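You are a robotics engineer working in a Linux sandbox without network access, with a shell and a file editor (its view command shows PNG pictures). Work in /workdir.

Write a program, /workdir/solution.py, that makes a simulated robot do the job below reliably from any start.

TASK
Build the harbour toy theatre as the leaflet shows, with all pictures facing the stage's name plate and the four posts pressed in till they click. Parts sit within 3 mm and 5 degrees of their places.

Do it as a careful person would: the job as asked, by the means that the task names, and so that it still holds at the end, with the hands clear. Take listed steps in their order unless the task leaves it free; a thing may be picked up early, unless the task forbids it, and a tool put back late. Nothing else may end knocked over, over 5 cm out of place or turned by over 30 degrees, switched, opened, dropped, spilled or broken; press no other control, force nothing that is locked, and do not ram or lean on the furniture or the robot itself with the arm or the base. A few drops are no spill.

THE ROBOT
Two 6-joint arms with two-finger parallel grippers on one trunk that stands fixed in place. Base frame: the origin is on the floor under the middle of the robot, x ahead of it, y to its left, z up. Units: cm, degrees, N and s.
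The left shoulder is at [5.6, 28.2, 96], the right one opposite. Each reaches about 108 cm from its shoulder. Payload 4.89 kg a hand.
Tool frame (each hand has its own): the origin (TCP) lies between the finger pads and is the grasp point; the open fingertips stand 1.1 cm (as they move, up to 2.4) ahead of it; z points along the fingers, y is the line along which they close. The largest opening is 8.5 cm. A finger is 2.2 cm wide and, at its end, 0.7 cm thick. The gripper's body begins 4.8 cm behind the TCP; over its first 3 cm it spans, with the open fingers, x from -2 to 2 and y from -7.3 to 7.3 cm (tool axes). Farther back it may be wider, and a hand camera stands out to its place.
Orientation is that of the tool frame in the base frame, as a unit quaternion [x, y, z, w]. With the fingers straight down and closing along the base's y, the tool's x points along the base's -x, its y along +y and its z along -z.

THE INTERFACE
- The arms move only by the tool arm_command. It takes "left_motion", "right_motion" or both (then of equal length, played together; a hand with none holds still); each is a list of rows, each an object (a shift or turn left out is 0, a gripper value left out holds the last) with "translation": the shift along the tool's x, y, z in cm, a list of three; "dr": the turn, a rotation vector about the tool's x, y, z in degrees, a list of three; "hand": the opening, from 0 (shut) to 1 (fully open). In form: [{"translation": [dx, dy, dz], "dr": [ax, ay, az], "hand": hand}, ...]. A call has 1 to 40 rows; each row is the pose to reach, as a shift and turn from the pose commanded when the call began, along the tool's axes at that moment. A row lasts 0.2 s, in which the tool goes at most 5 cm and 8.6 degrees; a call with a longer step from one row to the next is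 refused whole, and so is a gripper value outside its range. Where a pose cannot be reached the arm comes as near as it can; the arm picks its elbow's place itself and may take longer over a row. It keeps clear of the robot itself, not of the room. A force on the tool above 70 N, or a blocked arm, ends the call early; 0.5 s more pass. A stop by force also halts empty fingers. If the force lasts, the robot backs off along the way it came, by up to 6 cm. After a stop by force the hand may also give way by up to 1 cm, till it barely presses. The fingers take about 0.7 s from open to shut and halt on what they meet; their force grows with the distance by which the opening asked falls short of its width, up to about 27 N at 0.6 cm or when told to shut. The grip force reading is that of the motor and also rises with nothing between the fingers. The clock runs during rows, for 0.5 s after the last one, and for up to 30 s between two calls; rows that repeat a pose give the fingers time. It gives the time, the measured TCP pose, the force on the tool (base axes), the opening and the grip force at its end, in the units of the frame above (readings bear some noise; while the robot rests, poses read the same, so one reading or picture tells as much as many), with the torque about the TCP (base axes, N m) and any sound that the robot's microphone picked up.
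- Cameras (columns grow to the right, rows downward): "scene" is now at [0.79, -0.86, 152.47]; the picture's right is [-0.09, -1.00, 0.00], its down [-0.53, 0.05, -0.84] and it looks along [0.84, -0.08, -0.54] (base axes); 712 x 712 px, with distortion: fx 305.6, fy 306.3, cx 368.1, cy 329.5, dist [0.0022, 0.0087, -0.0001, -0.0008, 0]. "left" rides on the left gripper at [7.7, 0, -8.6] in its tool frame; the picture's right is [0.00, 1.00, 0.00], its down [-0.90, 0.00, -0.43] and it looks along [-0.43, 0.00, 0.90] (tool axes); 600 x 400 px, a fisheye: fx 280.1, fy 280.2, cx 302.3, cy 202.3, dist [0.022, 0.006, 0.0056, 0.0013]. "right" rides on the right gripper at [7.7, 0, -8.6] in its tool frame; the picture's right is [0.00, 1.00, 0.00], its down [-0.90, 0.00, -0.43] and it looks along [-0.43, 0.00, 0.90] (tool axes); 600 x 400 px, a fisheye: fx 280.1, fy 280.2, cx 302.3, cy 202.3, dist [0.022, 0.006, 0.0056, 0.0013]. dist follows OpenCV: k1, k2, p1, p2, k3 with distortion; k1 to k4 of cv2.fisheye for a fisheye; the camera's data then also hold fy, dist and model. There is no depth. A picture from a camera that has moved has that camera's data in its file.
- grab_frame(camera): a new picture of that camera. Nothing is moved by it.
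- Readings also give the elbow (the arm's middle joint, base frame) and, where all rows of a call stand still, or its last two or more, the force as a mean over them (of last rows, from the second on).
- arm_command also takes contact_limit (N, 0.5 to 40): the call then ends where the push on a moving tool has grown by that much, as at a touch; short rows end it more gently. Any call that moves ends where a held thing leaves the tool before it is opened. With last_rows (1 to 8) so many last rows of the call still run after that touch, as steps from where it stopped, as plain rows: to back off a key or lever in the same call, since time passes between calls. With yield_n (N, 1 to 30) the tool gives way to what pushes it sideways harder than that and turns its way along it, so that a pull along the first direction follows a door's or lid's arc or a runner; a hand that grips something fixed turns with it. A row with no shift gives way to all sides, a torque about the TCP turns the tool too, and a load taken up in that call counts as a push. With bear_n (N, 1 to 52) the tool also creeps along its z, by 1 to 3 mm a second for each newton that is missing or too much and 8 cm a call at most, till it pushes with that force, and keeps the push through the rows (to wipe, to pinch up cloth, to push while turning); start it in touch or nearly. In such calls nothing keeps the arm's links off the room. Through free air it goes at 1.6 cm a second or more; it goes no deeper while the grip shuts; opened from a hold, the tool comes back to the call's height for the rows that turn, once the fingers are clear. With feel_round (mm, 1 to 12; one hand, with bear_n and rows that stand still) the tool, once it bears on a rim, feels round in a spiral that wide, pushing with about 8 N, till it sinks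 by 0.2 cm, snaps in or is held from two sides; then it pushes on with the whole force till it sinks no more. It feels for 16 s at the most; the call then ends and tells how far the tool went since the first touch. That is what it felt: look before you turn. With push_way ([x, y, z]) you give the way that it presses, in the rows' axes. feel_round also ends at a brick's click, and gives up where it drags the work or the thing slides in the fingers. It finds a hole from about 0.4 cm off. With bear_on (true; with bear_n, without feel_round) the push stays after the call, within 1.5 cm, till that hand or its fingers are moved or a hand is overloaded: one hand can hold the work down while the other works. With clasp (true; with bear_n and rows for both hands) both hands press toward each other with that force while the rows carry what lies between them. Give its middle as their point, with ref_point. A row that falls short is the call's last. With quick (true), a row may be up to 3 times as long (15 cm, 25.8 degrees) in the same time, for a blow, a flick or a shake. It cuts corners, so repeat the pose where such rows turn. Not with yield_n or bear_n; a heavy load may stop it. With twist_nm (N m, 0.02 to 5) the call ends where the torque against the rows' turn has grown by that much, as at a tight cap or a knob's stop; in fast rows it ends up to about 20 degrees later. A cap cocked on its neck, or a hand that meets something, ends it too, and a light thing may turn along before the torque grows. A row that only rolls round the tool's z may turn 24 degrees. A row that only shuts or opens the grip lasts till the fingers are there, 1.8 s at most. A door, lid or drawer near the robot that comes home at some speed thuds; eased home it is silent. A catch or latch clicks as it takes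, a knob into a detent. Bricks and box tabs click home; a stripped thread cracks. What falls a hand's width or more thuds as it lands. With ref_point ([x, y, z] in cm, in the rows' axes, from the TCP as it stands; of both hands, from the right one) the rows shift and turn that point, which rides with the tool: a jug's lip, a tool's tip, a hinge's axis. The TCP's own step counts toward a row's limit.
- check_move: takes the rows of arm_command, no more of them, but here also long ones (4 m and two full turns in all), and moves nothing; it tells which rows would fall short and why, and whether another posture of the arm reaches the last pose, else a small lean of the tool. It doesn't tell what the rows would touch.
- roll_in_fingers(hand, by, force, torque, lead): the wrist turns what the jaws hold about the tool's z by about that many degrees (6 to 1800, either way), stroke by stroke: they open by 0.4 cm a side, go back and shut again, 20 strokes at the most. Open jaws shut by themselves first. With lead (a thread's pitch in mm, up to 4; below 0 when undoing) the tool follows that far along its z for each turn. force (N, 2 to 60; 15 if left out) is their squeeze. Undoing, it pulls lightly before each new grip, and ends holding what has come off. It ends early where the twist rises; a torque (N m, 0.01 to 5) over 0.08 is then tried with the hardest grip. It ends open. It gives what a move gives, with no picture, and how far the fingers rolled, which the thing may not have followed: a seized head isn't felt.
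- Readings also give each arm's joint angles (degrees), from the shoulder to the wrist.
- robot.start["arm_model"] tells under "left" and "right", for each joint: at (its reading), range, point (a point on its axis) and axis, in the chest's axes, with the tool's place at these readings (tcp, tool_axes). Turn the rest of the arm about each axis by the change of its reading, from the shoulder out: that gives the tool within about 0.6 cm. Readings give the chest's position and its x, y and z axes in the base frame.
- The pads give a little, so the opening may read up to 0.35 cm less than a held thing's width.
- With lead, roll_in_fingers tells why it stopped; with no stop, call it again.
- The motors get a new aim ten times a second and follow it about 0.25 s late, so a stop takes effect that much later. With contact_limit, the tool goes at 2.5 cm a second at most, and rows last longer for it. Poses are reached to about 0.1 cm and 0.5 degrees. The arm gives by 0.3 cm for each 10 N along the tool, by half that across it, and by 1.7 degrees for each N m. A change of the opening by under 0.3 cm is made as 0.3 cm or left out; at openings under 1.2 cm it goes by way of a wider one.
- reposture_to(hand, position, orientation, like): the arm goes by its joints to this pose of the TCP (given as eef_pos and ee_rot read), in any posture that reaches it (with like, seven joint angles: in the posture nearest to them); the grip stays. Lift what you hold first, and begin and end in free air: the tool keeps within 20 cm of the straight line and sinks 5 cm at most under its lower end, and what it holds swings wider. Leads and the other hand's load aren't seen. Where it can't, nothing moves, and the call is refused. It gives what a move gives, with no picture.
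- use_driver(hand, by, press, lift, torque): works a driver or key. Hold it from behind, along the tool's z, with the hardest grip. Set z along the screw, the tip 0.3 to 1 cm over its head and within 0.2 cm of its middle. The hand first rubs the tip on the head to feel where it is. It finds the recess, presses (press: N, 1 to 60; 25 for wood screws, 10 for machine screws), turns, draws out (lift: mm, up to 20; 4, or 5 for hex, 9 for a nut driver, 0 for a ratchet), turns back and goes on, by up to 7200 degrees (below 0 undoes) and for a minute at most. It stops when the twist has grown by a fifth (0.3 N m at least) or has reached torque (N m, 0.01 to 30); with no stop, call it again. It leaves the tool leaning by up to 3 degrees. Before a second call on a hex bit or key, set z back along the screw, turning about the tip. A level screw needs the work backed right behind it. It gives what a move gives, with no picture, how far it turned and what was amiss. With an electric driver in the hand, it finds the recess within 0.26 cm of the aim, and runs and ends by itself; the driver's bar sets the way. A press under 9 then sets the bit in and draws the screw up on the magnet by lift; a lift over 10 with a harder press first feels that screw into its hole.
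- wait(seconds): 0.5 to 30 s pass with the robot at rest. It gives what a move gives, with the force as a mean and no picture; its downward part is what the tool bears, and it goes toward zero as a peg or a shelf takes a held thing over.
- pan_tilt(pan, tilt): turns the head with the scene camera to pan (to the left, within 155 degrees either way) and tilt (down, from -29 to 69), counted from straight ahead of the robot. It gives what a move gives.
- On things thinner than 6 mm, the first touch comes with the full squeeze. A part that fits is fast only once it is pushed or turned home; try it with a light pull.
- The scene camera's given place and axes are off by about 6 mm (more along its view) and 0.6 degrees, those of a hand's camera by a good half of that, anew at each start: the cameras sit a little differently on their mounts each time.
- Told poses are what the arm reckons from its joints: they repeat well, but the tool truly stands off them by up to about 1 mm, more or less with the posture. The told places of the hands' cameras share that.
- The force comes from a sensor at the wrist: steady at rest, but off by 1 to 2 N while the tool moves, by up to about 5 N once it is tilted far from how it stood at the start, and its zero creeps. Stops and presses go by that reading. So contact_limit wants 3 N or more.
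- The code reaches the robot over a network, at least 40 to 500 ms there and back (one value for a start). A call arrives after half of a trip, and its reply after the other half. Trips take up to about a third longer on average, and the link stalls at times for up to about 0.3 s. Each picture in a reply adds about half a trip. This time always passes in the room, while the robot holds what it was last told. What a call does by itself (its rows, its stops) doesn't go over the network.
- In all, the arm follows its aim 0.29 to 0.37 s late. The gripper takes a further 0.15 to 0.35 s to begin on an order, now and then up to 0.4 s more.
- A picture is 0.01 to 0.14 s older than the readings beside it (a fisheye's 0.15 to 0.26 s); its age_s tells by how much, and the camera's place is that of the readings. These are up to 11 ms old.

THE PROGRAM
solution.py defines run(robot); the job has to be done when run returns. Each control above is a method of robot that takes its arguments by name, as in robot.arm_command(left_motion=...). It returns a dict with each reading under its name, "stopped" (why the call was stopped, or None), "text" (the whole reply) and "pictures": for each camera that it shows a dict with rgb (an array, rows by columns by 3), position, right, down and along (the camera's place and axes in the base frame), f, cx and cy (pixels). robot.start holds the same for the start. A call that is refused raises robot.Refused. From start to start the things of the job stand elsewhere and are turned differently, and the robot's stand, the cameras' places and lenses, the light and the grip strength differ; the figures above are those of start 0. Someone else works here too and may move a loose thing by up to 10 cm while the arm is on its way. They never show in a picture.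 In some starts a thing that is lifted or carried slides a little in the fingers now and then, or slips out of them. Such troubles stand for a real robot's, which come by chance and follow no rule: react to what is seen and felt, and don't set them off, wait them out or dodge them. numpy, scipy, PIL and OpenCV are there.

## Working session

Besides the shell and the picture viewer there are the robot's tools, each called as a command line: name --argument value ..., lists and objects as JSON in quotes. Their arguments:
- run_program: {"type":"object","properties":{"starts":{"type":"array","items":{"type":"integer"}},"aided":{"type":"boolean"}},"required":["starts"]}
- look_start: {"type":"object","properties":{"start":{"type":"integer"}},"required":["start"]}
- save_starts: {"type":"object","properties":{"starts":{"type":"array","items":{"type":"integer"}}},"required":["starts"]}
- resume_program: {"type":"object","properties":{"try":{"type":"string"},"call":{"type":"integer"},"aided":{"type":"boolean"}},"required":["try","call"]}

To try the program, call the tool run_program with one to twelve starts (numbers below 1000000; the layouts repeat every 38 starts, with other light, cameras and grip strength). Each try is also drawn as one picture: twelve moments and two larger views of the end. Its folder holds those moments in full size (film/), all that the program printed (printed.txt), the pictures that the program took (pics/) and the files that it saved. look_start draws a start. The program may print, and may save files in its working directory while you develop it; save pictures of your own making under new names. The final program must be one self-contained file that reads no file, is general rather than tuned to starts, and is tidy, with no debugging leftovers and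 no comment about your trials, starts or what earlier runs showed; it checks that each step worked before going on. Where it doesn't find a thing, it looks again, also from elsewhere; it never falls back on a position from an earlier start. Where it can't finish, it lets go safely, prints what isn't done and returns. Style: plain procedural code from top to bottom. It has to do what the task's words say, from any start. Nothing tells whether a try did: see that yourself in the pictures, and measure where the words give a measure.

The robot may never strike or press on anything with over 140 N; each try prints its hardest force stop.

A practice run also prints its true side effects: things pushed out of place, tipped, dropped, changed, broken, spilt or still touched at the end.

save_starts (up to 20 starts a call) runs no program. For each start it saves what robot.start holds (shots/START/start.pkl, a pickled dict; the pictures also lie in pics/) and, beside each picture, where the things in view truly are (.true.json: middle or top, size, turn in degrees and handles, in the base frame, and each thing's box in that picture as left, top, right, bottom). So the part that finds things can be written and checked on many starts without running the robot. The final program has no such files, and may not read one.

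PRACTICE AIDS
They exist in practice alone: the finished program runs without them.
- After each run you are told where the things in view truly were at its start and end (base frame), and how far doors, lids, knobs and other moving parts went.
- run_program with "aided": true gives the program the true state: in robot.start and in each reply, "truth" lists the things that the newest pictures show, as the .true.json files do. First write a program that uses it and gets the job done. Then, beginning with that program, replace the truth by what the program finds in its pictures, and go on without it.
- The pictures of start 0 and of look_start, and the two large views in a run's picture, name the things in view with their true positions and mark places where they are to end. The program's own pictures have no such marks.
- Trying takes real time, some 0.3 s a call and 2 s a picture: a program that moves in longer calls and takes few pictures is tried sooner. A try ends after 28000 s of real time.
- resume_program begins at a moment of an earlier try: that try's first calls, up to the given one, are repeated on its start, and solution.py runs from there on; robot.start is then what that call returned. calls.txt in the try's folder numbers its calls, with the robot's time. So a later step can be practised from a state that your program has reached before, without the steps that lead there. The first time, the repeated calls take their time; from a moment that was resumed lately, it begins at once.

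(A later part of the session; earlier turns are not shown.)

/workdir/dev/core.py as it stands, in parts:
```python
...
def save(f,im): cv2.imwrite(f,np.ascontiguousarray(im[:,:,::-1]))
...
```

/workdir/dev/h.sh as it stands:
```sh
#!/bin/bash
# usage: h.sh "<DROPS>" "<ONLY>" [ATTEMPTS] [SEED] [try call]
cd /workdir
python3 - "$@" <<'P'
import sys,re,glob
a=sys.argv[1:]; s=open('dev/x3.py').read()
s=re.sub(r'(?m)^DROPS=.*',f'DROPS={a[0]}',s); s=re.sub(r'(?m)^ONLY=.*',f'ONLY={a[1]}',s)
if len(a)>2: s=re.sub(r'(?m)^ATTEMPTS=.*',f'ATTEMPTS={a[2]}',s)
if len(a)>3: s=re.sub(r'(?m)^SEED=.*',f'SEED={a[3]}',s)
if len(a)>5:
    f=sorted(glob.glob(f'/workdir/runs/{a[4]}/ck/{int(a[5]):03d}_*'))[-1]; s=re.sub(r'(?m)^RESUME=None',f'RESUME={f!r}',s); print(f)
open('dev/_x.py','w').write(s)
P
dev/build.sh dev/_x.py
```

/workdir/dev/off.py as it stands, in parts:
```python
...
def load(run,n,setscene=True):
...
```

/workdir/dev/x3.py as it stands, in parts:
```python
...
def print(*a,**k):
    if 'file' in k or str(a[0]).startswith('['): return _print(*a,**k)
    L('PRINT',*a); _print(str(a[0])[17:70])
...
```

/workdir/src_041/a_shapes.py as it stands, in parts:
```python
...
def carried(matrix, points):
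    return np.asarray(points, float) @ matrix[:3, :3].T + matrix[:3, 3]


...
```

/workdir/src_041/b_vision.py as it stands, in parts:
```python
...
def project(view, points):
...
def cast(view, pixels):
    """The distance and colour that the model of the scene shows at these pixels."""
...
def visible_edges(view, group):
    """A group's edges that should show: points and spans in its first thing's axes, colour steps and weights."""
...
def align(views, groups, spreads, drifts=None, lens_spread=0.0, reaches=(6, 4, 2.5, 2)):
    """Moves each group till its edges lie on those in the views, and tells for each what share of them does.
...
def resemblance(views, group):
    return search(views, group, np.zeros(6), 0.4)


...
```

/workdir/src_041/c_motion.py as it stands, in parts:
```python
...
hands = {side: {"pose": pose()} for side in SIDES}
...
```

run_program --starts '[101,102,103,104,105,106,107,108,109,110]'

```text
start 101: the program ran to its end; ended at 1452 s after 553 calls; force stops 0; side effects: none; picture: runs/041_start101/film.png
truly, at the start (base frame, cm): toy theatre stage middle [81.9, 3.2, 75.0], turned -8.0 degrees; low wave flat middle [85.3, 32.5, 76.8], turned -97.0 degrees; sailing boat flat middle [92.2, 31.7, 80.5], turned -97.0 degrees; high wave flat middle [81.8, 32.9, 78.0], turned -97.0 degrees; harbour houses flat middle [88.7, 32.1, 79.9], turned -97.0 degrees; lighthouse hill flat middle [95.7, 31.2, 81.7], turned -97.0 degrees; night sky flat middle [99.2, 30.8, 82.4], turned -97.0 degrees; blue side rail middle [86.8, -26.8, 74.8], turned -96.0 degrees; blue side rail middle [91.4, -31.2, 74.8], turned -94.0 degrees; plain back beam middle [96.6, -29.6, 74.8], turned -95.0 degrees; sunburst front beam middle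 [101.6, -30.1, 76.6], turned -95.0 degrees; red theatre post middle [82.0, -19.4, 83.7], turned -95.0 degrees; red theatre post middle [81.5, -25.4, 83.7], turned -95.0 degrees; red theatre post middle [81.0, -31.4, 83.7], turned -95.0 degrees; red theatre post middle [80.5, -37.4, 83.7], turned -95.0 degrees; scenery holder middle [90.5, 31.9, 74.9], turned -97.0 degrees
truly, at the end (base frame, cm): toy theatre stage middle [64.9, -2.5, 75.0], turned -8.0 degrees; low wave flat middle [64.2, -7.7, 77.0], turned -8.0 degrees; sailing boat flat middle [64.4, -5.6, 80.7], turned -8.0 degrees; high wave flat middle [64.8, -3.5, 78.2], turned -8.0 degrees; harbour houses flat middle [65.0, -1.4, 80.1], turned -8.0 degrees; lighthouse hill flat middle [65.3, 0.6, 81.9], turned -8.0 degrees; night sky flat middle [65.6, 2.7, 82.6], turned -8.0 degrees; blue side rail middle [54.5, -1.1, 91.5], turned 82.0 degrees; blue side rail middle [75.2, -4.0, 91.5], turned 82.0 degrees; plain back beam middle [65.7, 3.2, 92.4], turned -8.0 degrees; sunburst front beam middle [64.1, -8.2, 94.2], turned -8.0 degrees; red theatre post middle [55.2, 4.7, 84.1], turned -9.0 degrees; red theatre post middle [53.7, -6.8, 84.1], turned -9.0 degrees; red theatre post middle [76.1, 1.8, 84.1], turned 171.0 degrees; red theatre post middle [74.5, -9.7, 84.1], turned -7.0 degrees
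The theatre is built.

start 102: the program ran to its end; ended at 1525 s after 537 calls; force stops 0; side effects: none; picture: runs/041_start102/film.png
truly, at the start (base frame, cm): toy theatre stage middle [88.8, -1.7, 75.0], turned 2.0 degrees; low wave flat middle [79.9, 24.5, 76.8], turned -75.0 degrees; sailing boat flat middle [86.7, 26.3, 80.5], turned -75.0 degrees; high wave flat middle [76.5, 23.6, 78.0], turned -75.0 degrees; harbour houses flat middle [83.3, 25.4, 79.9], turned -75.0 degrees; lighthouse hill flat middle [90.1, 27.2, 81.7], turned -75.0 degrees; night sky flat middle [93.4, 28.2, 82.4], turned -75.0 degrees; blue side rail middle [81.5, -29.7, 74.8], turned -83.0 degrees; blue side rail middle [87.0, -32.9, 74.8], turned -81.0 degrees; plain back beam middle [91.6, -30.3, 74.8], turned -82.0 degrees; sunburst front beam middle [96.6, -29.6, 76.6], turned -82.0 degrees; red theatre post middle [75.2, -23.5, 83.7], turned -82.0 degrees; red theatre post middle [76.0, -29.4, 83.7], turned -82.0 degrees; red theatre post middle [76.8, -35.4, 83.7], turned -82.0 degrees; red theatre post middle [77.6, -41.3, 83.7], turned -82.0 degrees
truly, at the end (base frame, cm): toy theatre stage middle [65.3, -3.1, 75.0], turned 1.0 degrees; low wave flat middle [65.4, -8.3, 77.0], turned 1.0 degrees; sailing boat flat middle [65.4, -6.3, 80.7], turned 1.0 degrees; high wave flat middle [65.4, -4.1, 78.2], turned 1.0 degrees; harbour houses flat middle [65.3, -2.0, 80.1], turned 1.0 degrees; lighthouse hill flat middle [65.2, 0.1, 81.9], turned 1.0 degrees; night sky flat middle [65.2, 2.1, 82.6], turned 1.0 degrees; blue side rail middle [54.8, -3.3, 91.5], turned -89.0 degrees; blue side rail middle [75.8, -3.0, 91.5], turned 91.0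 degrees; plain back beam middle [65.3, 2.7, 92.4], turned 0.0 degrees; sunburst front beam middle [65.5, -9.0, 94.2], turned 1.0 degrees; red theatre post middle [54.7, 2.5, 84.1], turned 2.0 degrees; red theatre post middle [54.9, -9.1, 84.1], turned 1.0 degrees; red theatre post middle [75.7, 2.9, 84.1], turned 0.0 degrees; red theatre post middle [75.9, -8.7, 84.1], turned 1.0 degrees
Trouble with the rail 1: the right arm fell short of [ 55.  -3. 100.]: stopped in row 7 (right hand): the held thing left the tool; the commanded pose is now the measured one.
The theatre is built.

start 103: the program ran to its end; ended at 1435 s after 526 calls; force stops 0; side effects: none; picture: runs/041_start103/film.png
truly, at the start (base frame, cm): toy theatre stage middle [79.1, -1.9, 75.0], turned 10.0 degrees; low wave flat middle [80.3, 24.3, 76.8], turned -78.0 degrees; sailing boat flat middle [87.2, 25.7, 80.5], turned -78.0 degrees; high wave flat middle [76.9, 23.6, 78.0], turned -78.0 degrees; harbour houses flat middle [83.8, 25.0, 79.9], turned -78.0 degrees; lighthouse hill flat middle [90.6, 26.4, 81.7], turned -78.0 degrees; night sky flat middle [94.0, 27.1, 82.4], turned -78.0 degrees; blue side rail middle [81.4, -30.8, 74.8], turned -88.0 degrees; blue side rail middle [86.6, -34.5, 74.8], turned -86.0 degrees; plain back beam middle [91.5, -32.2, 74.8], turned -87.0 degrees; sunburst front beam middle [96.5, -31.9, 76.6], turned -87.0 degrees; red theatre post middle [75.6, -24.2, 83.7], turned -87.0 degrees; red theatre post middle [76.0, -30.2, 83.7], turned -87.0 degrees; red theatre post middle [76.3, -36.2, 83.7], turned -87.0 degrees; red theatre post middle [76.7, -42.1, 83.7], turned -87.0 degrees; scenery holder middle [85.5, 25.3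, 74.9], turned -78.0 degrees
truly, at the end (base frame, cm): toy theatre stage middle [64.9, -3.4, 75.0], turned 10.0 degrees; low wave flat middle [65.7, -8.6, 77.0], turned 10.0 degrees; sailing boat flat middle [65.5, -6.5, 80.7], turned 10.0 degrees; high wave flat middle [65.1, -4.4, 78.2], turned 10.0 degrees; harbour houses flat middle [64.7, -2.3, 80.1], turned 10.0 degrees; lighthouse hill flat middle [64.4, -0.3, 81.9], turned 10.0 degrees; night sky flat middle [64.0, 1.8, 82.6], turned 10.0 degrees; blue side rail middle [54.5, -5.1, 91.5], turned 100.0 degrees; blue side rail middle [75.2, -1.5, 91.5], turned 100.0 degrees; plain back beam middle [63.9, 2.4, 92.4], turned 10.0 degrees; sunburst front beam middle [65.8, -9.2, 94.2], turned 10.0 degrees; red theatre post middle [53.5, 0.5, 84.1], turned 10.0 degrees; red theatre post middle [74.2, 4.1, 84.1], turned 13.0 degrees; red theatre post middle [55.5, -10.9, 84.1], turned 10.0 degrees; red theatre post middle [76.2, -7.3, 84.1], turned 10.0 degrees
The theatre is built.

start 104: the program ran to its end; ended at 1577 s after 541 calls; force stops 0; side effects: none; picture: runs/041_start104/film.png
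truly, at the start (base frame, cm): toy theatre stage middle [77.7, 3.4, 75.0], turned -59.0 degrees; low wave flat middle [80.3, 29.5, 76.8], turned -90.0 degrees; sailing boat flat middle [87.3, 29.5, 80.5], turned -90.0 degrees; high wave flat middle [76.8, 29.5, 78.0], turned -90.0 degrees; harbour houses flat middle [83.8, 29.5, 79.9], turned -90.0 degrees; lighthouse hill flat middle [90.8, 29.5, 81.7], turned -90.0 degrees; night sky flat middle [94.3, 29.5, 82.4], turned -90.0 degrees; blue side rail middle [81.9, -26.5, 74.8], turned -91.0 degrees; blue side rail middle [86.9, -30.5, 74.8], turned -89.0 degrees; plain back beam middle [92.2, -30.1, 74.8], turned 83.0 degrees; sunburst front beam middle [96.9, -28.5, 76.6], turned -90.0 degrees; red theatre post middle [76.5, -19.5, 83.7], turned -90.0 degrees; red theatre post middle [76.5, -25.5, 83.7], turned -90.0 degrees; red theatre post middle [76.5, -31.5, 83.7], turned -90.0 degrees; red theatre post middle [76.5, -37.5, 83.7], turned -90.0 degrees; scenery holder middle [85.5, 29.5, 74.9], turned -90.0 degrees
truly, at the end (base frame, cm): toy theatre stage middle [64.4, -0.7, 75.0], turned -59.0 degrees; low wave flat middle [60.0, -3.5, 77.0], turned -58.0 degrees; sailing boat flat middle [61.8, -2.4, 80.7], turned -59.0 degrees; high wave flat middle [63.6, -1.3, 78.2], turned -58.0 degrees; harbour houses flat middle [65.3, -0.2, 80.1], turned -59.0 degrees; lighthouse hill flat middle [67.1, 1.0, 81.9], turned -59.0 degrees; night sky flat middle [68.9, 2.0, 82.6], turned -59.0 degrees; blue side rail middle [58.9, 8.2, 91.5], turned 32.0 degrees; blue side rail middle [69.9, -9.7, 91.5], turned 32.0 degrees; plain back beam middle [69.5, 2.3, 92.4], turned 121.0 degrees; sunburst front beam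 middle [59.5, -3.7, 94.2], turned -59.0 degrees; red theatre post middle [54.0, 5.2, 84.1], turned -59.0 degrees; red theatre post middle [63.9, 11.3, 84.1], turned -58.0 degrees; red theatre post middle [64.9, -12.7, 84.1], turned 121.0 degrees; red theatre post middle [74.8, -6.6, 84.1], turned 122.0 degrees
Trouble with the plain beam: the plain beam isn't in the fingers.
The theatre is built.

start 105: the program ran to its end; ended at 1432 s after 541 calls; force stops 0; side effects: none; picture: runs/041_start105/film.png
truly, at the start (base frame, cm): toy theatre stage middle [85.8, -7.3, 75.0], turned -90.0 degrees; low wave flat middle [80.2, 19.3, 76.8], turned -83.0 degrees; sailing boat flat middle [87.1, 20.1, 80.5], turned -83.0 degrees; high wave flat middle [76.7, 18.9, 78.0], turned -83.0 degrees; harbour houses flat middle [83.7, 19.7, 79.9], turned -83.0 degrees; lighthouse hill flat middle [90.6, 20.5, 81.7], turned -83.0 degrees; night sky flat middle [94.1, 20.9, 82.4], turned -83.0 degrees; blue side rail middle [82.1, -35.4, 74.8], turned -93.0 degrees; blue side rail middle [87.0, -39.5, 74.8], turned -91.0 degrees; plain back beam middle [92.0, -37.6, 74.8], turned -92.0 degrees; sunburst front beam middle [97.0, -37.8, 76.6], turned -92.0 degrees; red theatre post middle [76.9, -28.2, 83.7], turned -92.0 degrees; red theatre post middle [76.7, -34.2, 83.7], turned -92.0 degrees; red theatre post middle [76.6, -40.2, 83.7], turned -92.0 degrees; red theatre post middle [76.4, -46.2, 83.7], turned -92.0 degrees; scenery holder middle [85.4, 19.9, 74.9], turned -83.0 degrees
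truly, at the end (base frame, cm): toy theatre stage middle [64.7, -4.5, 75.0], turned -86.0 degrees; low wave flat middle [59.5, -4.8, 77.0], turned -86.0 degrees; sailing boat flat middle [61.5, -4.7, 80.7], turned -86.0 degrees; high wave flat middle [63.6, -4.5, 78.2], turned -86.0 degrees; harbour houses flat middle [65.7, -4.4, 80.1], turned -86.0 degrees; lighthouse hill flat middle [67.8, -4.3, 81.9], turned -86.0 degrees; night sky flat middle [69.9, -4.0, 82.6], turned -86.0 degrees; blue side rail middle [63.9, 5.9, 91.5], turned 4.0 degrees; blue side rail middle [65.4, -15.0, 91.5], turned 4.0 degrees; plain back beam middle [70.5, -4.1, 92.4], turned 94.0 degrees; sunburst front beam middle [58.9, -4.9, 94.2], turned -86.0 degrees; red theatre post middle [58.2, 5.6, 84.1], turned -86.0 degrees; red theatre post middle [69.7, 6.4, 84.1], turned -85.0 degrees; red theatre post middle [59.6, -15.3, 84.1], turned 94.0 degrees; red theatre post middle [71.2, -14.5, 84.1], turned 95.0 degrees
The theatre is built.

start 106: the program ran to its end; ended at 1452 s after 526 calls; force stops 0; side effects: none; picture: runs/041_start106/film.png
truly, at the start (base frame, cm): toy theatre stage middle [84.2, -1.7, 75.0], turned -164.0 degrees; low wave flat middle [80.7, 21.5, 76.8], turned -79.0 degrees; sailing boat flat middle [87.6, 22.9, 80.5], turned -79.0 degrees; high wave flat middle [77.3, 20.9, 78.0], turned -79.0 degrees; harbour houses flat middle [84.2, 22.2, 79.9], turned -79.0 degrees; lighthouse hill flat middle [91.0, 23.6, 81.7], turned -79.0 degrees; night sky flat middle [94.5, 24.2, 82.4], turned -79.0 degrees; blue side rail middle [82.1, -31.9, 74.8], turned -91.0 degrees; blue side rail middle [87.1, -35.9, 74.8], turned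 -89.0 degrees; plain back beam middle [92.1, -33.9, 74.8], turned -90.0 degrees; sunburst front beam middle [97.1, -33.9, 76.6], turned -90.0 degrees; red theatre post middle [76.8, -24.9, 83.7], turned -90.0 degrees; red theatre post middle [76.7, -30.9, 83.7], turned -90.0 degrees; red theatre post middle [76.7, -36.9, 83.7], turned -90.0 degrees; red theatre post middle [76.7, -42.9, 83.7], turned -90.0 degrees
truly, at the end (base frame, cm): toy theatre stage middle [64.7, -2.8, 75.0], turned -165.0 degrees; low wave flat middle [63.3, 2.3, 77.0], turned -165.0 degrees; sailing boat flat middle [63.9, 0.2, 80.7], turned -165.0 degrees; high wave flat middle [64.5, -1.8, 78.2], turned -165.0 degrees; harbour houses flat middle [65.1, -3.8, 80.1], turned -165.0 degrees; lighthouse hill flat middle [65.5, -5.9, 81.9], turned -165.0 degrees; night sky flat middle [66.1, -7.9, 82.6], turned -165.0 degrees; blue side rail middle [74.9, -0.2, 91.5], turned 105.0 degrees; blue side rail middle [54.6, -5.5, 91.5], turned 105.0 degrees; plain back beam middle [66.3, -8.4, 92.4], turned 15.0 degrees; sunburst front beam middle [63.2, 2.8, 94.2], turned -165.0 degrees; red theatre post middle [53.1, 0.1, 84.1], turned 15.0 degrees; red theatre post middle [73.4, 5.5, 84.1], turned 25.0 degrees; red theatre post middle [56.1, -11.1, 84.1], turned 31.0 degrees; red theatre post middle [76.4, -5.7, 84.1], turned 15.0 degrees
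The theatre is built.

start 107: the program ran to its end; ended at 1476 s after 543 calls; force stops 0; side effects: none; picture: runs/041_start107/film.png
truly, at the start (base frame, cm): toy theatre stage middle [82.7, -3.5, 75.0], turned 145.0 degrees; low wave flat middle [79.8, 22.4, 76.8], turned -84.0 degrees; sailing boat flat middle [86.8, 23.1, 80.5], turned -84.0 degrees; high wave flat middle [76.3, 22.0, 78.0], turned -84.0 degrees; harbour houses flat middle [83.3, 22.7, 79.9], turned -84.0 degrees; lighthouse hill flat middle [90.2, 23.5, 81.7], turned -84.0 degrees; night sky flat middle [93.7, 23.8, 82.4], turned -84.0 degrees; blue side rail middle [81.9, -31.5, 74.8], turned -91.0 degrees; blue side rail middle [86.9, -35.5, 74.8], turned -89.0 degrees; plain back beam middle [91.9, -33.5, 74.8], turned -90.0 degrees; sunburst front beam middle [96.9, -33.5, 76.6], turned -90.0 degrees; red theatre post middle [76.5, -24.5, 83.7], turned -90.0 degrees; red theatre post middle [76.5, -30.5, 83.7], turned -90.0 degrees; red theatre post middle [76.5, -36.5, 83.7], turned -90.0 degrees; red theatre post middle [76.5, -42.5, 83.7], turned -90.0 degrees; scenery holder middle [85.0, 22.9, 74.9], turned -84.0 degrees
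truly, at the end (base frame, cm): toy theatre stage middle [65.1, -2.2, 75.0], turned 143.0 degrees; low wave flat middle [68.2, 2.0, 77.0], turned 143.0 degrees; sailing boat flat middle [66.9, 0.4, 80.7], turned 143.0 degrees; high wave flat middle [65.7, -1.4, 78.2], turned 143.0 degrees; harbour houses flat middle [64.4, -3.0, 80.1], turned 143.0 degrees; lighthouse hill flat middle [63.1, -4.6, 81.9], turned 143.0 degrees; night sky flat middle [61.9, -6.4, 82.6], turned 143.0 degrees; blue side rail middle [73.4, -8.5, 91.5], turned 53.0 degrees; blue side rail middle [56.7, 4.2, 91.5], turned 52.0 degrees; plain back beam middle [61.6, -6.8, 92.4], turned -37.0 degrees; sunburst front beam middle [68.7, 2.5, 94.2], turned 143.0 degrees; red theatre post middle [60.2, 8.8, 84.1], turned -37.0 degrees; red theatre post middle [53.2, -0.5, 84.1], turned -37.0 degrees; red theatre post middle [76.9, -3.9, 84.1], turned 143.0 degrees; red theatre post middle [69.9, -13.1, 84.1], turned 145.0 degrees
The theatre is built.

start 108: the program ran to its end; ended at 1376 s after 527 calls; force stops 0; side effects: none; picture: runs/041_start108/film.png
truly, at the start (base frame, cm): toy theatre stage middle [81.8, -3.1, 75.0], turned -153.0 degrees; low wave flat middle [80.2, 23.4, 76.8], turned -91.0 degrees; sailing boat flat middle [87.2, 23.3, 80.5], turned -91.0 degrees; high wave flat middle [76.7, 23.4, 78.0], turned -91.0 degrees; harbour houses flat middle [83.7, 23.4, 79.9], turned -91.0 degrees; lighthouse hill flat middle [90.7, 23.3, 81.7], turned -91.0 degrees; night sky flat middle [94.2, 23.3, 82.4], turned -91.0 degrees; blue side rail middle [81.9, -31.5, 74.8], turned -91.0 degrees; blue side rail middle [86.9, -35.5, 74.8], turned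 -89.0 degrees; plain back beam middle [91.9, -33.5, 74.8], turned -90.0 degrees; sunburst front beam middle [96.9, -33.5, 76.6], turned -90.0 degrees; red theatre post middle [76.5, -24.5, 83.7], turned -90.0 degrees; red theatre post middle [76.5, -30.5, 83.7], turned -90.0 degrees; red theatre post middle [76.5, -36.5, 83.7], turned -90.0 degrees; red theatre post middle [76.5, -42.5, 83.7], turned -90.0 degrees; scenery holder middle [85.5, 23.4, 74.9], turned -91.0 degrees
truly, at the end (base frame, cm): toy theatre stage middle [64.6, -2.4, 75.0], turned -154.0 degrees; low wave flat middle [62.3, 2.3, 77.0], turned -154.0 degrees; sailing boat flat middle [63.2, 0.4, 80.7], turned -154.0 degrees; high wave flat middle [64.2, -1.4, 78.2], turned -154.0 degrees; harbour houses flat middle [65.1, -3.3, 80.1], turned -154.0 degrees; lighthouse hill flat middle [66.0, -5.3, 81.9], turned -154.0 degrees; night sky flat middle [67.0, -7.1, 82.6], turned -154.0 degrees; blue side rail middle [74.1, 2.2, 91.5], turned -64.0 degrees; blue side rail middle [55.3, -7.0, 91.5], turned -64.0 degrees; plain back beam middle [67.3, -7.6, 92.4], turned 26.0 degrees; sunburst front beam middle [62.1, 2.9, 94.2], turned -154.0 degrees; red theatre post middle [52.7, -1.8, 84.1], turned 27.0 degrees; red theatre post middle [71.5, 7.4, 84.1], turned 27.0 degrees; red theatre post middle [57.8, -12.2, 84.1], turned 27.0 degrees; red theatre post middle [76.6, -3.0, 84.1], turned 26.0 degrees
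The theatre is built.

start 109: the program ran to its end; ended at 1165 s after 395 calls; force stops 0; side effects: none; picture: runs/041_start109/film.png
truly, at the start (base frame, cm): toy theatre stage middle [84.1, -6.6, 75.0], turned 86.0 degrees; low wave flat middle [80.2, 19.8, 76.8], turned -81.0 degrees; sailing boat flat middle [87.1, 20.9, 80.5], turned -81.0 degrees; high wave flat middle [76.7, 19.2, 78.0], turned -81.0 degrees; harbour houses flat middle [83.6, 20.4, 79.9], turned -81.0 degrees; lighthouse hill flat middle [90.5, 21.5, 81.7], turned -81.0 degrees; night sky flat middle [94.0, 22.1, 82.4], turned -81.0 degrees; blue side rail middle [81.9, -36.5, 74.8], turned -91.0 degrees; blue side rail middle [87.6, -38.6, 74.8], turned 87.0 degrees; plain back beam middle [91.9, -38.5, 74.8], turned -90.0 degrees; sunburst front beam middle [96.9, -38.5, 76.6], turned -90.0 degrees; red theatre post middle [76.5, -29.5, 83.7], turned -90.0 degrees; red theatre post middle [76.5, -35.5, 83.7], turned -90.0 degrees; red theatre post middle [76.5, -41.5, 83.7], turned -90.0 degrees; red theatre post middle [76.5, -47.5, 83.7], turned -90.0 degrees; theatre frame tray middle [86.5, -38.5, 74.8], turned -90.0 degrees
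truly, at the end (base frame, cm): toy theatre stage middle [64.2, -2.5, 75.0], turned 86.0 degrees; low wave flat middle [69.5, -2.9, 77.0], turned 86.0 degrees; sailing boat flat middle [67.4, -2.7, 80.7], turned 86.0 degrees; high wave flat middle [58.6, 20.9, 77.4], turned 85.0 degrees; harbour houses flat middle [83.5, 20.3, 79.9], turned -81.0 degrees; lighthouse hill flat middle [90.4, 21.5, 81.7], turned -81.0 degrees; night sky flat middle [93.9, 22.1, 82.4], turned -81.0 degrees; blue side rail middle [81.9, -36.5, 74.8], turned -91.0 degrees; blue side rail middle [87.6, -38.6, 74.8], turned 87.0 degrees; plain back beam middle [91.9, -38.5, 74.8], turned -90.0 degrees; sunburst front beam middle [96.9, -38.5, 76.6], turned -90.0 degrees; red theatre post middle [76.5, -29.5, 83.7], turned -90.0 degrees; red theatre post middle [76.5, -35.5, 83.7], turned -90.0 degrees; red theatre post middle [76.5, -41.5, 83.7], turned -90.0 degrees; red theatre post middle [76.5, -47.5, 83.7], turned -90.0 degrees
Trouble with the high wave: the high wave isn't to be seen in the fingers.
Trouble with the high wave: the high wave isn't to be seen in the fingers.
Trouble with the high wave: the high wave isn't to be seen in the fingers.
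Trouble with the high wave: the high wave isn't to be seen in the fingers.
Trouble with the high wave: the high wave isn't to be seen in the fingers.
Trouble with the high wave: the high wave isn't to be seen in the fingers.
Stopped: the high wave can't be set in its place.
Not set in place: high wave, harbour houses, lighthouse hill, night sky, post 1, post 2, post 3, post 4, rail 1, rail 2, plain beam, sunburst beam.

start 110: the program ran to its end; ended at 1482 s after 548 calls; force stops 0; side effects: none; picture: runs/041_start110/film.png
truly, at the start (base frame, cm): toy theatre stage middle [77.8, -0.3, 75.0], turned -164.0 degrees; low wave flat middle [80.6, 24.0, 76.8], turned -77.0 degrees; sailing boat flat middle [87.4, 25.6, 80.5], turned -77.0 degrees; high wave flat middle [77.2, 23.2, 78.0], turned -77.0 degrees; harbour houses flat middle [84.0, 24.8, 79.9], turned -77.0 degrees; lighthouse hill flat middle [90.9, 26.3, 81.7], turned -77.0 degrees; night sky flat middle [94.3, 27.1, 82.4], turned -77.0 degrees; blue side rail middle [81.9, -31.5, 74.8], turned -91.0 degrees; blue side rail middle [86.9, -35.5, 74.8], turned -89.0 degrees; plain back beam middle [91.9, -33.5, 74.8], turned -90.0 degrees; sunburst front beam middle [96.9, -33.5, 76.6], turned -90.0 degrees; red theatre post middle [76.5, -24.5, 83.7], turned -90.0 degrees; red theatre post middle [76.5, -30.5, 83.7], turned -90.0 degrees; red theatre post middle [76.5, -36.5, 83.7], turned -90.0 degrees; red theatre post middle [76.5, -42.5, 83.7], turned -90.0 degrees; theatre frame tray middle [86.5, -33.5, 74.8], turned -90.0 degrees
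truly, at the end (base frame, cm): toy theatre stage middle [63.8, -3.2, 75.0], turned -164.0 degrees; low wave flat middle [62.4, 1.8, 77.0], turned -164.0 degrees; sailing boat flat middle [62.9, -0.2, 80.7], turned -164.0 degrees; high wave flat middle [63.5, -2.2, 78.2], turned -164.0 degrees; harbour houses flat middle [64.1, -4.2, 80.1], turned -164.0 degrees; lighthouse hill flat middle [64.6, -6.3, 81.9], turned -164.0 degrees; night sky flat middle [65.2, -8.3, 82.6], turned -164.0 degrees; blue side rail middle [74.0, -0.4, 91.5], turned 106.0 degrees; blue side rail middle [53.8, -6.1, 91.5], turned 106.0 degrees; plain back beam middle [65.3, -8.9, 92.4], turned 16.0 degrees; sunburst front beam middle [62.2, 2.4, 94.2], turned -164.0 degrees; red theatre post middle [52.1, -0.5, 84.1], turned 16.0 degrees; red theatre post middle [72.3, 5.2, 84.1], turned 3.0 degrees; red theatre post middle [55.3, -11.7, 84.1], turned 16.0 degrees; red theatre post middle [75.5, -6.0, 84.1], turned 15.0 degrees
Trouble with the low wave: the left arm fell short of [67.  3. 91.]: stopped in row 7 (left hand): the held thing left the tool; the commanded pose is now the measured one.
The theatre is built.
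```

```bash
cd /workdir && ls runs/041_start109/pics | wc -l && ls runs/041_start109/pics | grep png | sed -n '50,90p' | tr '\n' ' '; sed -n '140,175p' runs/041_start109/calls.txt | tr '\n' ';'; ls runs/041_start109/pics | head -5; cat dev/off.py | head -60
```

```text
256
160_left.png 161_right.png 167_left.png 168_right.png 176_left.png 177_scene.png 179_left.png 181_left.png 196_left.png 197_right.png 199_left.png 200_right.png 206_left.png 207_right.png 221_left.png 222_scene.png 224_left.png 226_left.png 228_left.png 231_left.png 233_left.png 242_left.png 243_right.png 245_left.png 246_right.png 251_left.png 252_right.png 267_left.png 268_scene.png 270_left.png 272_left.png 274_left.png 277_left.png 279_left.png 287_left.png 288_right.png 291_left.png 292_right.png 297_left.png 298_right.png 312_left.png 140 375.6 s arm_command;141 377.8 s arm_command;142 380.1 s arm_command;143 384.4 s arm_command;144 386.6 s arm_command;145 390.9 s arm_command;146 391.2 s grab_frame;147 391.7 s grab_frame;148 400.4 s arm_command;149 400.7 s grab_frame;150 408.9 s arm_command;151 409.2 s grab_frame;152 412.2 s arm_command;153 414.2 s arm_command;154 416.3 s arm_command;155 418.7 s arm_command;156 421.2 s arm_command;157 423.1 s arm_command;158 425.1 s arm_command;159 427.6 s arm_command;160 430.0 s arm_command;161 435.5 s arm_command;162 440.8 s arm_command;163 445.5 s arm_command;164 445.8 s grab_frame;165 446.3 s grab_frame;166 456.5 s arm_command;167 456.8 s grab_frame;168 457.3 s grab_frame;169 462.3 s arm_command;170 465.0 s arm_command;171 467.0 s arm_command;172 468.7 s arm_command;173 469.0 s grab_frame;174 469.5 s grab_frame;175 477.3 s arm_command;000_left.json
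000_left.png
000_right.json
000_right.png
000_scene.json
# offline access to the real sources plus recorded looks
import sys,pickle,json,time,glob,os
for _f in ('a_shapes','b_vision','c_motion','d_find','e_parts'): exec(open(f'/workdir/src/{_f}.py').read())
_c=open('/workdir/dev/core.py').read()
exec(_c[_c.index('np.set_printoptions'):_c.index("FL={")]); exec(_c[_c.index('def ortho'):])
def E(M): return np.r_[M[:3,3],Rotation.from_matrix(M[:3,:3]).as_euler('ZYX',degrees=True)]
def load(run,n,setscene=True):
    D=pickle.load(open(f'/workdir/runs/{run}/v/{n:03d}.pkl','rb'))
    lenses.update(D['lenses']); readings.update(D['readings'])
    for s in SIDES:
        t=pose(*readings[s+'_eef_pos']); t[:3,:3]=Rotation.from_quat(readings[s+'_ee_rot']).as_matrix(); hands[s]['pose']=t
    if setscene:
        scene.clear(); lay_out_kit()
        for t in D['scene']:
            m=[x for x in scene if x['name']==t['name']]
            if m: m[0].update({k:v for k,v in t.items() if k not in('on','from')})
        for t in D['scene']:
            m=[x for x in scene if x['name']==t['name']]
            if m: m[0]['on']=None if t['on'] is None else hands['left' if t.get('kind')=='flat' else 'right'] if t['on']=='hand' else hands[t['on'][:-4]] if t['on'].endswith('hand') else named(t['on'])
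    g=[{**shape(gripper_faces(readings[s+'_width']),10),'pose':tool_of(s)} for s in SIDES]
    v=make_view(D['name'],D['picture'],g); v['n']=n
    return v
TN={'post':'post','rail':'rail','plain':'plain','sunb':'sunburst','low ':'low wave','high':'high wave','sail':'sailing','harb':'harbour','ligh':'lighthouse','nigh':'night','stag':'stage','hold':'holder','tray':'tray'}
def centre(t): return carried(t['pose'],(t['points'].min(0)+t['points'].max(0))/2)
def truth(run,n,t):
    D=pickle.load(open(f'/workdir/runs/{run}/v/{n:03d}.pkl','rb')); key=[v for k,v in TN.items() if t['name'].startswith(k)][0]
    c=[x for x in D['truth'] or [] if key in x['name']]
    return min(c,key=lambda x:np.linalg.norm(centre(t)-x['centre'])) if c else None
def pair(run,n):
    a=load(run,n-1); b=load(run,n); part=[t for t in scene if t['on'] is hands[a['name']]][0]; return a,b,part
import re,warnings; warnings.simplefilter('ignore')
def cases(run):
    out=[]; g=None
    for l in open(f'/workdir/runs/{run}/log.txt'):
        m=re.search(r"'(GUESS|FOUND)', '(.*?)', \[(.*?)\]",l)
        if m and m[1]=='GUESS': g=[run,m[2],eval(m[3])]
        elif m and g: out.append(g+[eval(m[3])]); g=None
    return out
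def setup(case):
    run,name,ns,cl=case
    bef=[load(run,n) for n in ns[:2]]; P=named(name)['pose']
    close=[{**load(run,n),'relit':True} for n in cl]; aft=[load(run,n) for n in ns[2:]]
    D=pickle.load(open(f'/workdir/runs/{run}/v/{ns[2]:03d}.pkl','rb')); names=[t['name'] for t in D['scene']]
    scene[:]=[t for t in scene if t['name'] in names]
    part=named(name); part.update(before=bef,views=close,on=None); part.setdefault('origin',P)
    return part,aft
def mapim(ch):
    e=cv2.resize((ch['maps'].max(0)*(ch['distance']>0)).astype(np.float32),None,fx=2,fy=2,interpolation=0)
    return np.dstack([(e*250).clip(0,255),np.zeros_like(e),(-e*100).clip(0,255)]).astype(np.uint8)

def guess_poses(part,aft):
    others=[t for t in scene if t is not part]
    pair=[changes(b,{**v,'only':others},part) for b,v in zip(part['before'],aft)]
    return pair,likely_poses(pair,part)
```

View /workdir/runs/041_start109/film.png

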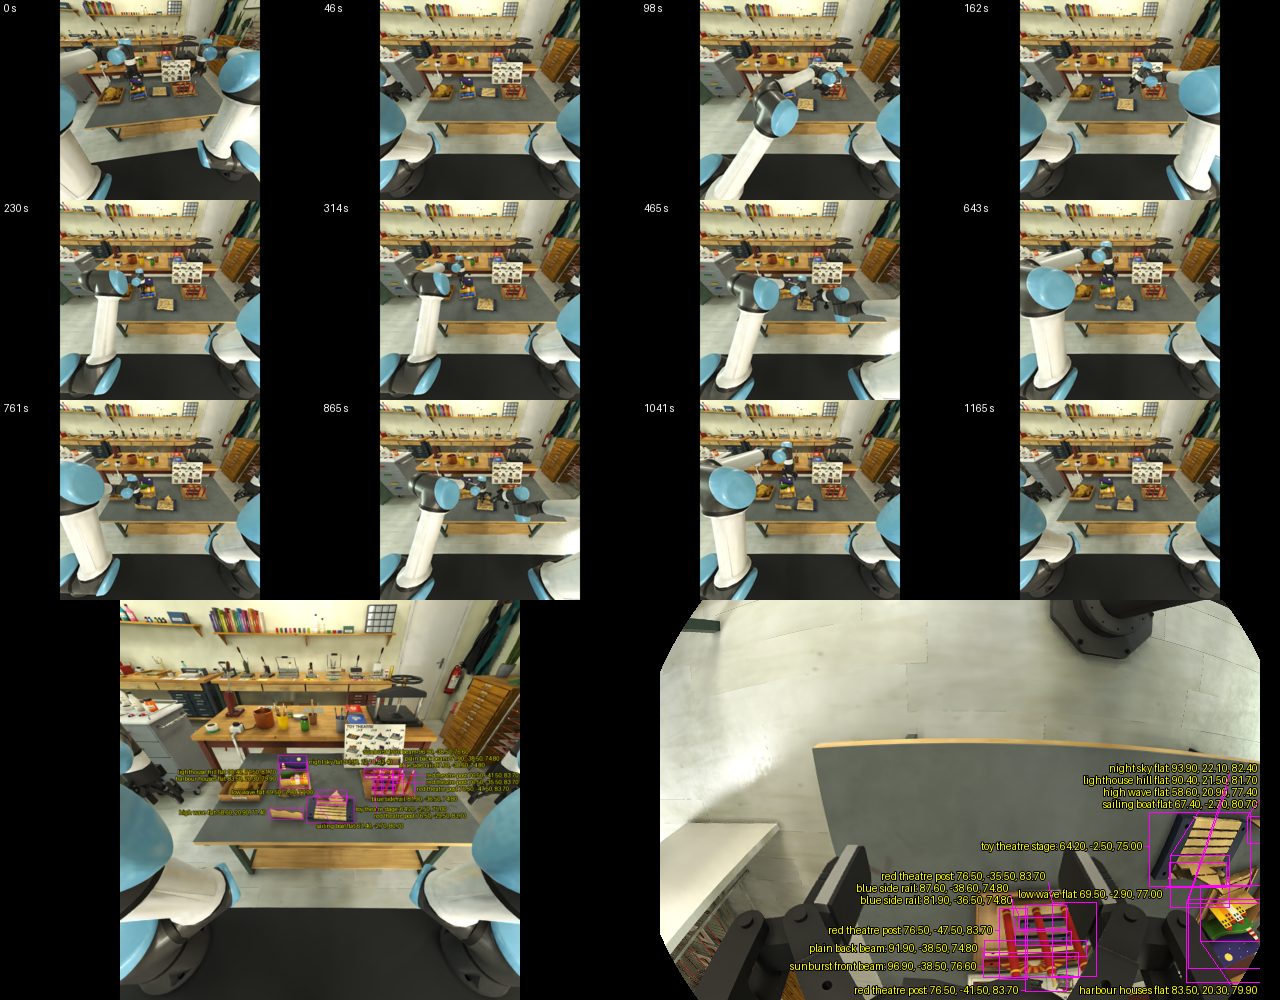

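```bash
cd /workdir && printf '\n\n' >> src/b_vision.py && dev/h.sh "{}" "[0,1,2]" 1 && cat dev/t23.py
```

```text
2027 solution.py
exec(open('/workdir/dev/off.py').read())
from PIL import Image
run,name=sys.argv[1:3]; rows=[]
for n in map(int,sys.argv[3:]):
    v=load(run,n); t=named(name)
    if t['on'] in (named('tray'),named('holder')): sight([v],t['on'])
    sh=align([v],[[t]],[(1,1,.05,.1,.1,3)])[0]; r=resemblance([v],[t]); 
    v2={**v,'relit':True}; print(n,sh,r,'relit',align([v2],[[t]],[np.zeros(6)])[0],resemblance([v2],[t]))
    px=project(v,carried(t['pose'],t['points'])); c=((px.min(0)+px.max(0))/2).astype(int); h=int(min(max(np.ptp(px,axis=0).max()/2+15,60),195)); c=c.clip(h,(600-h,400-h))
    g=np.indices((2*h,2*h))[::-1].reshape(2,-1).T+c-h
    mod=np.nan_to_num(cast(v,g.astype(float))[1]).reshape(2*h,2*h,3).astype(np.uint8); im=v['picture']['rgb'][c[1]-h:c[1]+h,c[0]-h:c[0]+h]
    rows.append(np.concatenate([cv2.resize(x,(380,380),interpolation=cv2.INTER_CUBIC) for x in (im,mod)],0))
Image.fromarray(np.concatenate(rows,1)).save('/tmp/a.png')
```

run_program --starts '[109]' --aided true

```text
start 109: the program ran to its end; ended at 514 s after 186 calls; force stops 0; side effects: none; picture: runs/042_start109/film.png
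truly, at the start (base frame, cm): toy theatre stage middle [84.1, -6.6, 75.0], turned 86.0 degrees; low wave flat middle [80.2, 19.8, 76.8], turned -81.0 degrees; sailing boat flat middle [87.1, 20.9, 80.5], turned -81.0 degrees; high wave flat middle [76.7, 19.2, 78.0], turned -81.0 degrees; harbour houses flat middle [83.6, 20.4, 79.9], turned -81.0 degrees; lighthouse hill flat middle [90.5, 21.5, 81.7], turned -81.0 degrees; night sky flat middle [94.0, 22.1, 82.4], turned -81.0 degrees; blue side rail middle [81.9, -36.5, 74.8], turned -91.0 degrees; blue side rail middle [87.6, -38.6, 74.8], turned 87.0 degrees; plain back beam middle [91.9, -38.5, 74.8], turned -90.0 degrees; sunburst front beam middle [96.9, -38.5, 76.6], turned -90.0 degrees; red theatre post middle [76.5, -29.5, 83.7], turned -90.0 degrees; red theatre post middle [76.5, -35.5, 83.7], turned -90.0 degrees; red theatre post middle [76.5, -41.5, 83.7], turned -90.0 degrees; red theatre post middle [76.5, -47.5, 83.7], turned -90.0 degrees; theatre frame tray middle [86.5, -38.5, 74.8], turned -90.0 degrees
truly, at the end (base frame, cm): toy theatre stage middle [64.3, -2.2, 75.0], turned 86.0 degrees; low wave flat middle [69.5, -2.6, 77.0], turned 86.0 degrees; sailing boat flat middle [67.5, -2.3, 80.7], turned 86.0 degrees; high wave flat middle [58.6, 21.1, 77.4], turned 85.0 degrees; harbour houses flat middle [83.4, 20.3, 79.9], turned -81.0 degrees; lighthouse hill flat middle [90.3, 21.4, 81.7], turned -81.0 degrees; night sky flat middle [93.8, 22.0, 82.4], turned -81.0 degrees; blue side rail middle [81.9, -36.5, 74.8], turned -91.0 degrees; blue side rail middle [87.6, -38.6, 74.8], turned 87.0 degrees; plain back beam middle [91.9, -38.5, 74.8], turned -90.0 degrees; sunburst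 front beam middle [96.9, -38.5, 76.6], turned -90.0 degrees; red theatre post middle [76.5, -29.5, 83.7], turned -90.0 degrees; red theatre post middle [76.5, -35.5, 83.7], turned -90.0 degrees; red theatre post middle [76.5, -41.5, 83.7], turned -90.0 degrees; red theatre post middle [76.5, -47.5, 83.7], turned -90.0 degrees
high wave: the high wave isn't to be seen in the fing
[175] GAVE UP the high wave can't be set in its place
[186] DONE
```

```bash
cd /workdir && awk -F'[][]' '$2+0>=155 && $2+0<=176' runs/042_start109/log.txt | grep -v "^\[...\] search stage\|align.*stage" | cut -c1-220 | head -60; cat dev/sheet.py
```

```text
[155] arm_command l {} [77.15, 15.61, 82.42] F [0.23, 0.37, 0.55] w 1.5    t 426.0
[156] arm_command l {'contact_limit': 8} [77.06, 15.6, 79.93] F [0.31, 0.13, 0.72] w 1.5    t 428.4
[157] arm_command l {} [77.08, 15.61, 79.93] F [0.78, 0.47, 0.66] w 0.41    t 430.9
[158] arm_command l {} [77.06, 15.58, 81.89] F [0.26, 0.16, -0.44] w 0.41    HELD [-0.2  0.  -0.2] tilt 0 t 432.8
[159] arm_command l {} [77.06, 15.59, 85.81] F [-0.22, 0.32, -0.4] w 0.41    HELD [-0.2 -0.1 -0.2] tilt 0 t 434.8
[160] TRUTHMOVE high wave flat [64.6, 17.1, 83.8] -80.0 0 by 12.0
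[160] arm_command l {} [65.25, 13.55, 85.77] F [0.37, 0.27, 0.01] w 0.41    HELD [-0.1 -0.1 -0.3] tilt 0 t 437.2
[161] arm_command l {} [65.17, 13.55, 96.19] F [-0.1, -0.07, -0.25] w 0.41    HELD [-0.1  0.  -0.3] tilt 0 t 439.6
[162] arm_command l {} [65.43, 7.37, 96.13] F [0.36, 0.51, -0.1] w 0.41    HELD [-0.1  0.  -0.3] tilt 0 t 444.9
[163] arm_command l {} [65.61, 1.29, 96.17] F [0.44, 0.55, -0.31] w 0.41    HELD [-0.1  0.  -0.3] tilt 0 t 450.2
[164] arm_command r {} [50.4, -9.31, 99.41] F [0.48, -0.42, 1.01] w 8.53    HELD [-0.1  0.1 -0.3] tilt 0 t 454.9
[166] refit ('REFIT', 'stage', 0.8, [165, 166])
[166] align ([165, 166], [('high wave', ([65.34, -2.29, 90.93, 85.86, -0.05,  0.01]))], ([0.49]))
[166] align ([165, 166], [('high wave', ([65.35, -2.29, 90.93, 85.86, -0.06,  0.01]))], ([0.48]))
[166] search high wave 0.61 [65.35 -2.3  90.81 85.87 -1.7   0.01]
[166] align ([165, 166], [('high wave', ([65.35, -2.29, 90.93, 85.86, -0.06,  0.01]))], ([0.48]))
[166] refit ('REFIT', 'high wave', 0.52, [165, 166])
[166] measure ('MEAS', 'high wave', 'off', ([-0.06, -0.  , 16.16,  0.1 , -0.01,  0.13]), 'inhand', ([-0.16,  0.04, -0.13, -0.  ,  0.13, -0.  ]))
[167] TRUTHMOVE high wave flat [65.4, -2.3, 80.1] 85.0 0 by 14.1
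[167] arm_command l {'contact_limit': 8} [65.66, 1.33, 82.03] F [0.12, 0.15, 0.03] w 0.41    HELD [ 0.  -0.1 -0.1] tilt 0 t 465.9
[169] refit ('REFIT', 'stage', 0.79, [168, 169])
[169] align ([168, 169], [('high wave', ([65.39, -2.26, 76.94, 85.54, -0.55, -0.24]))], ([0.57]))
[169] align ([168, 169], [('high wave', ([65.39, -2.26, 76.94, 85.54, -0.55, -0.24]))], ([0.57]))
[169] search high wave 0.7 [65.4  -2.26 77.   85.54  0.42 -0.24]
[169] align ([168, 169], [('high wave', ([65.39, -2.25, 76.91, 85.54, -0.2 , -0.24]))], ([0.46]))
[169] refit ('REFIT', 'high wave', 0.62, [168, 169])
[169] measure ('MEAS', 'high wave', 'off', ([ 0.04, -0.04,  2.1 , -0.1 , -0.48, -0.22]), 'inhand', ([-0.1 ,  0.01, -0.  ,  0.01, -0.49, -0.  ]))
[170] arm_command l {} [65.65, 1.36, 81.45] F [0.1, 0.4, -0.13] w 0.41    HELD [-0.  -0.  -0.3] tilt 0 t 471.4
[171] arm_command l {} [65.61, 1.33, 80.56] F [0.49, 0.77, 0.21] w 0.41    HELD [ 0.  -0.1 -0.2] tilt 1 t 474.1
[171] start_in (True, 'high wave', 'off', ([-0.01,  0.01,  0.66, -0.11,  0.  , -0.22]), 'F', [0.49, 0.77, 0.21])
[172] arm_command l {} [65.64, 1.34, 80.14] F [-0.6, 1.28, 8.65] w 0.41    HELD [-0.  -0.  -0.3] tilt 0 t 476.1
[173] arm_command l {} [65.61, 1.35, 80.15] F [1.09, 0.8, 2.04] w 0.41    HELD [-0.   0.  -0.3] tilt 0 t 477.8
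[175] refit ('REFIT', 'stage', 0.79, [174, 175])
[175] align ([174, 175], [('high wave', ([65.38, -2.28, 75.13, 85.54, -0.49, -0.33]))], ([0.29]))
[175] align ([174, 175], [('high wave', ([65.38, -2.28, 75.13, 85.55, -0.51, -0.33]))], ([0.29]))
[175] search high wave 0.51 [ 65.45  -1.15  73.58  85.68 -22.86  -0.37]
[175] align ([174, 175], [('high wave', ([ 65.42,  -1.09,  73.92,  85.67, -20.52,  -0.36]))], ([0.07]))
[175] refit ('REFIT', 'high wave', 0.23, [174, 175])
[175] PRINT Trouble with the high wave: the high wave isn't to be seen in the fingers.
[175] GAVE UP the high wave can't be set in its place
[175] BEGIN let_go
[176] arm_command r {} [41.99, -56.0, 105.07] F [0.03, -0.46, -0.35] w 8.53    HELD [ 0.  -0.  -0.3] tilt 0 t 486.4
[176] BEGIN put_down
import sys,pickle,numpy as np,cv2
from PIL import Image
run=sys.argv[1]; ns=[int(x) for x in sys.argv[2:]]; ims=[]
for n in ns:
    m=pickle.load(open(f'/workdir/runs/{run}/v/{n:03d}.pkl','rb'))['picture']['rgb']
    if m.shape[0]>400: m=cv2.resize(m[235:415,225:495],(600,400),interpolation=cv2.INTER_CUBIC)
    m=np.ascontiguousarray(m); cv2.putText(m,str(n),(4,18),0,.6,(255,255,0),2); ims.append(m)
c=3 if len(ims)>4 else 2
while len(ims)%c: ims.append(0*ims[0])
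o=Image.fromarray(np.concatenate([np.concatenate(ims[i:i+c],1) for i in range(0,len(ims),c)]))
o.thumbnail((1560,1100)); o.save('/tmp/a.png')
```

```bash
cd /workdir && cat > dev/t27.py <<'E'
exec(open('/workdir/dev/off.py').read())
from PIL import Image
run=sys.argv[1]; rows=[]
for n in map(int,sys.argv[2:]):
    v=load(run,n); t=[t for t in scene if any(t['on'] is h for h in hands.values())][0]
    print(n,t['name'],align([v],[[t]],[np.zeros(6)],reaches=(2,))[0],resemblance([v],[t]),len(visible_edges(v,[t])[0]),visible_edges(v,[t])[3].sum())
    px=project(v,carried(t['pose'],t['points'])); c=((px.min(0)+px.max(0))/2).astype(int); h=int(min(max(np.ptp(px,axis=0).max()/2+25,60),195)); c=c.clip(h,(600-h,400-h))
    g=np.indices((2*h,2*h))[::-1].reshape(2,-1).T+c-h
    mod=np.nan_to_num(cast(v,g.astype(float))[1]).reshape(2*h,2*h,3).astype(np.uint8); im=v['picture']['rgb'][c[1]-h:c[1]+h,c[0]-h:c[0]+h]
    rows.append(np.concatenate([cv2.resize(x,(380,380),interpolation=cv2.INTER_CUBIC) for x in (im,mod)],0))
Image.fromarray(np.concatenate(rows,1)).save('/tmp/a.png')
E
python3 dev/t27.py 042_start109 168 169 174 175
```

```text
168 high wave 0.609145774275703 0.7646407022648907 134 114.69387820376977
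169 high wave 0.4312751188143326 0.548846780054483 91 78.39097274486397
174 high wave 0.19965348538766034 -0.07524531252308714 118 100.3125989445789
175 high wave 0.2481185968005792 0.4060245720265149 67 52.59504591019834
```

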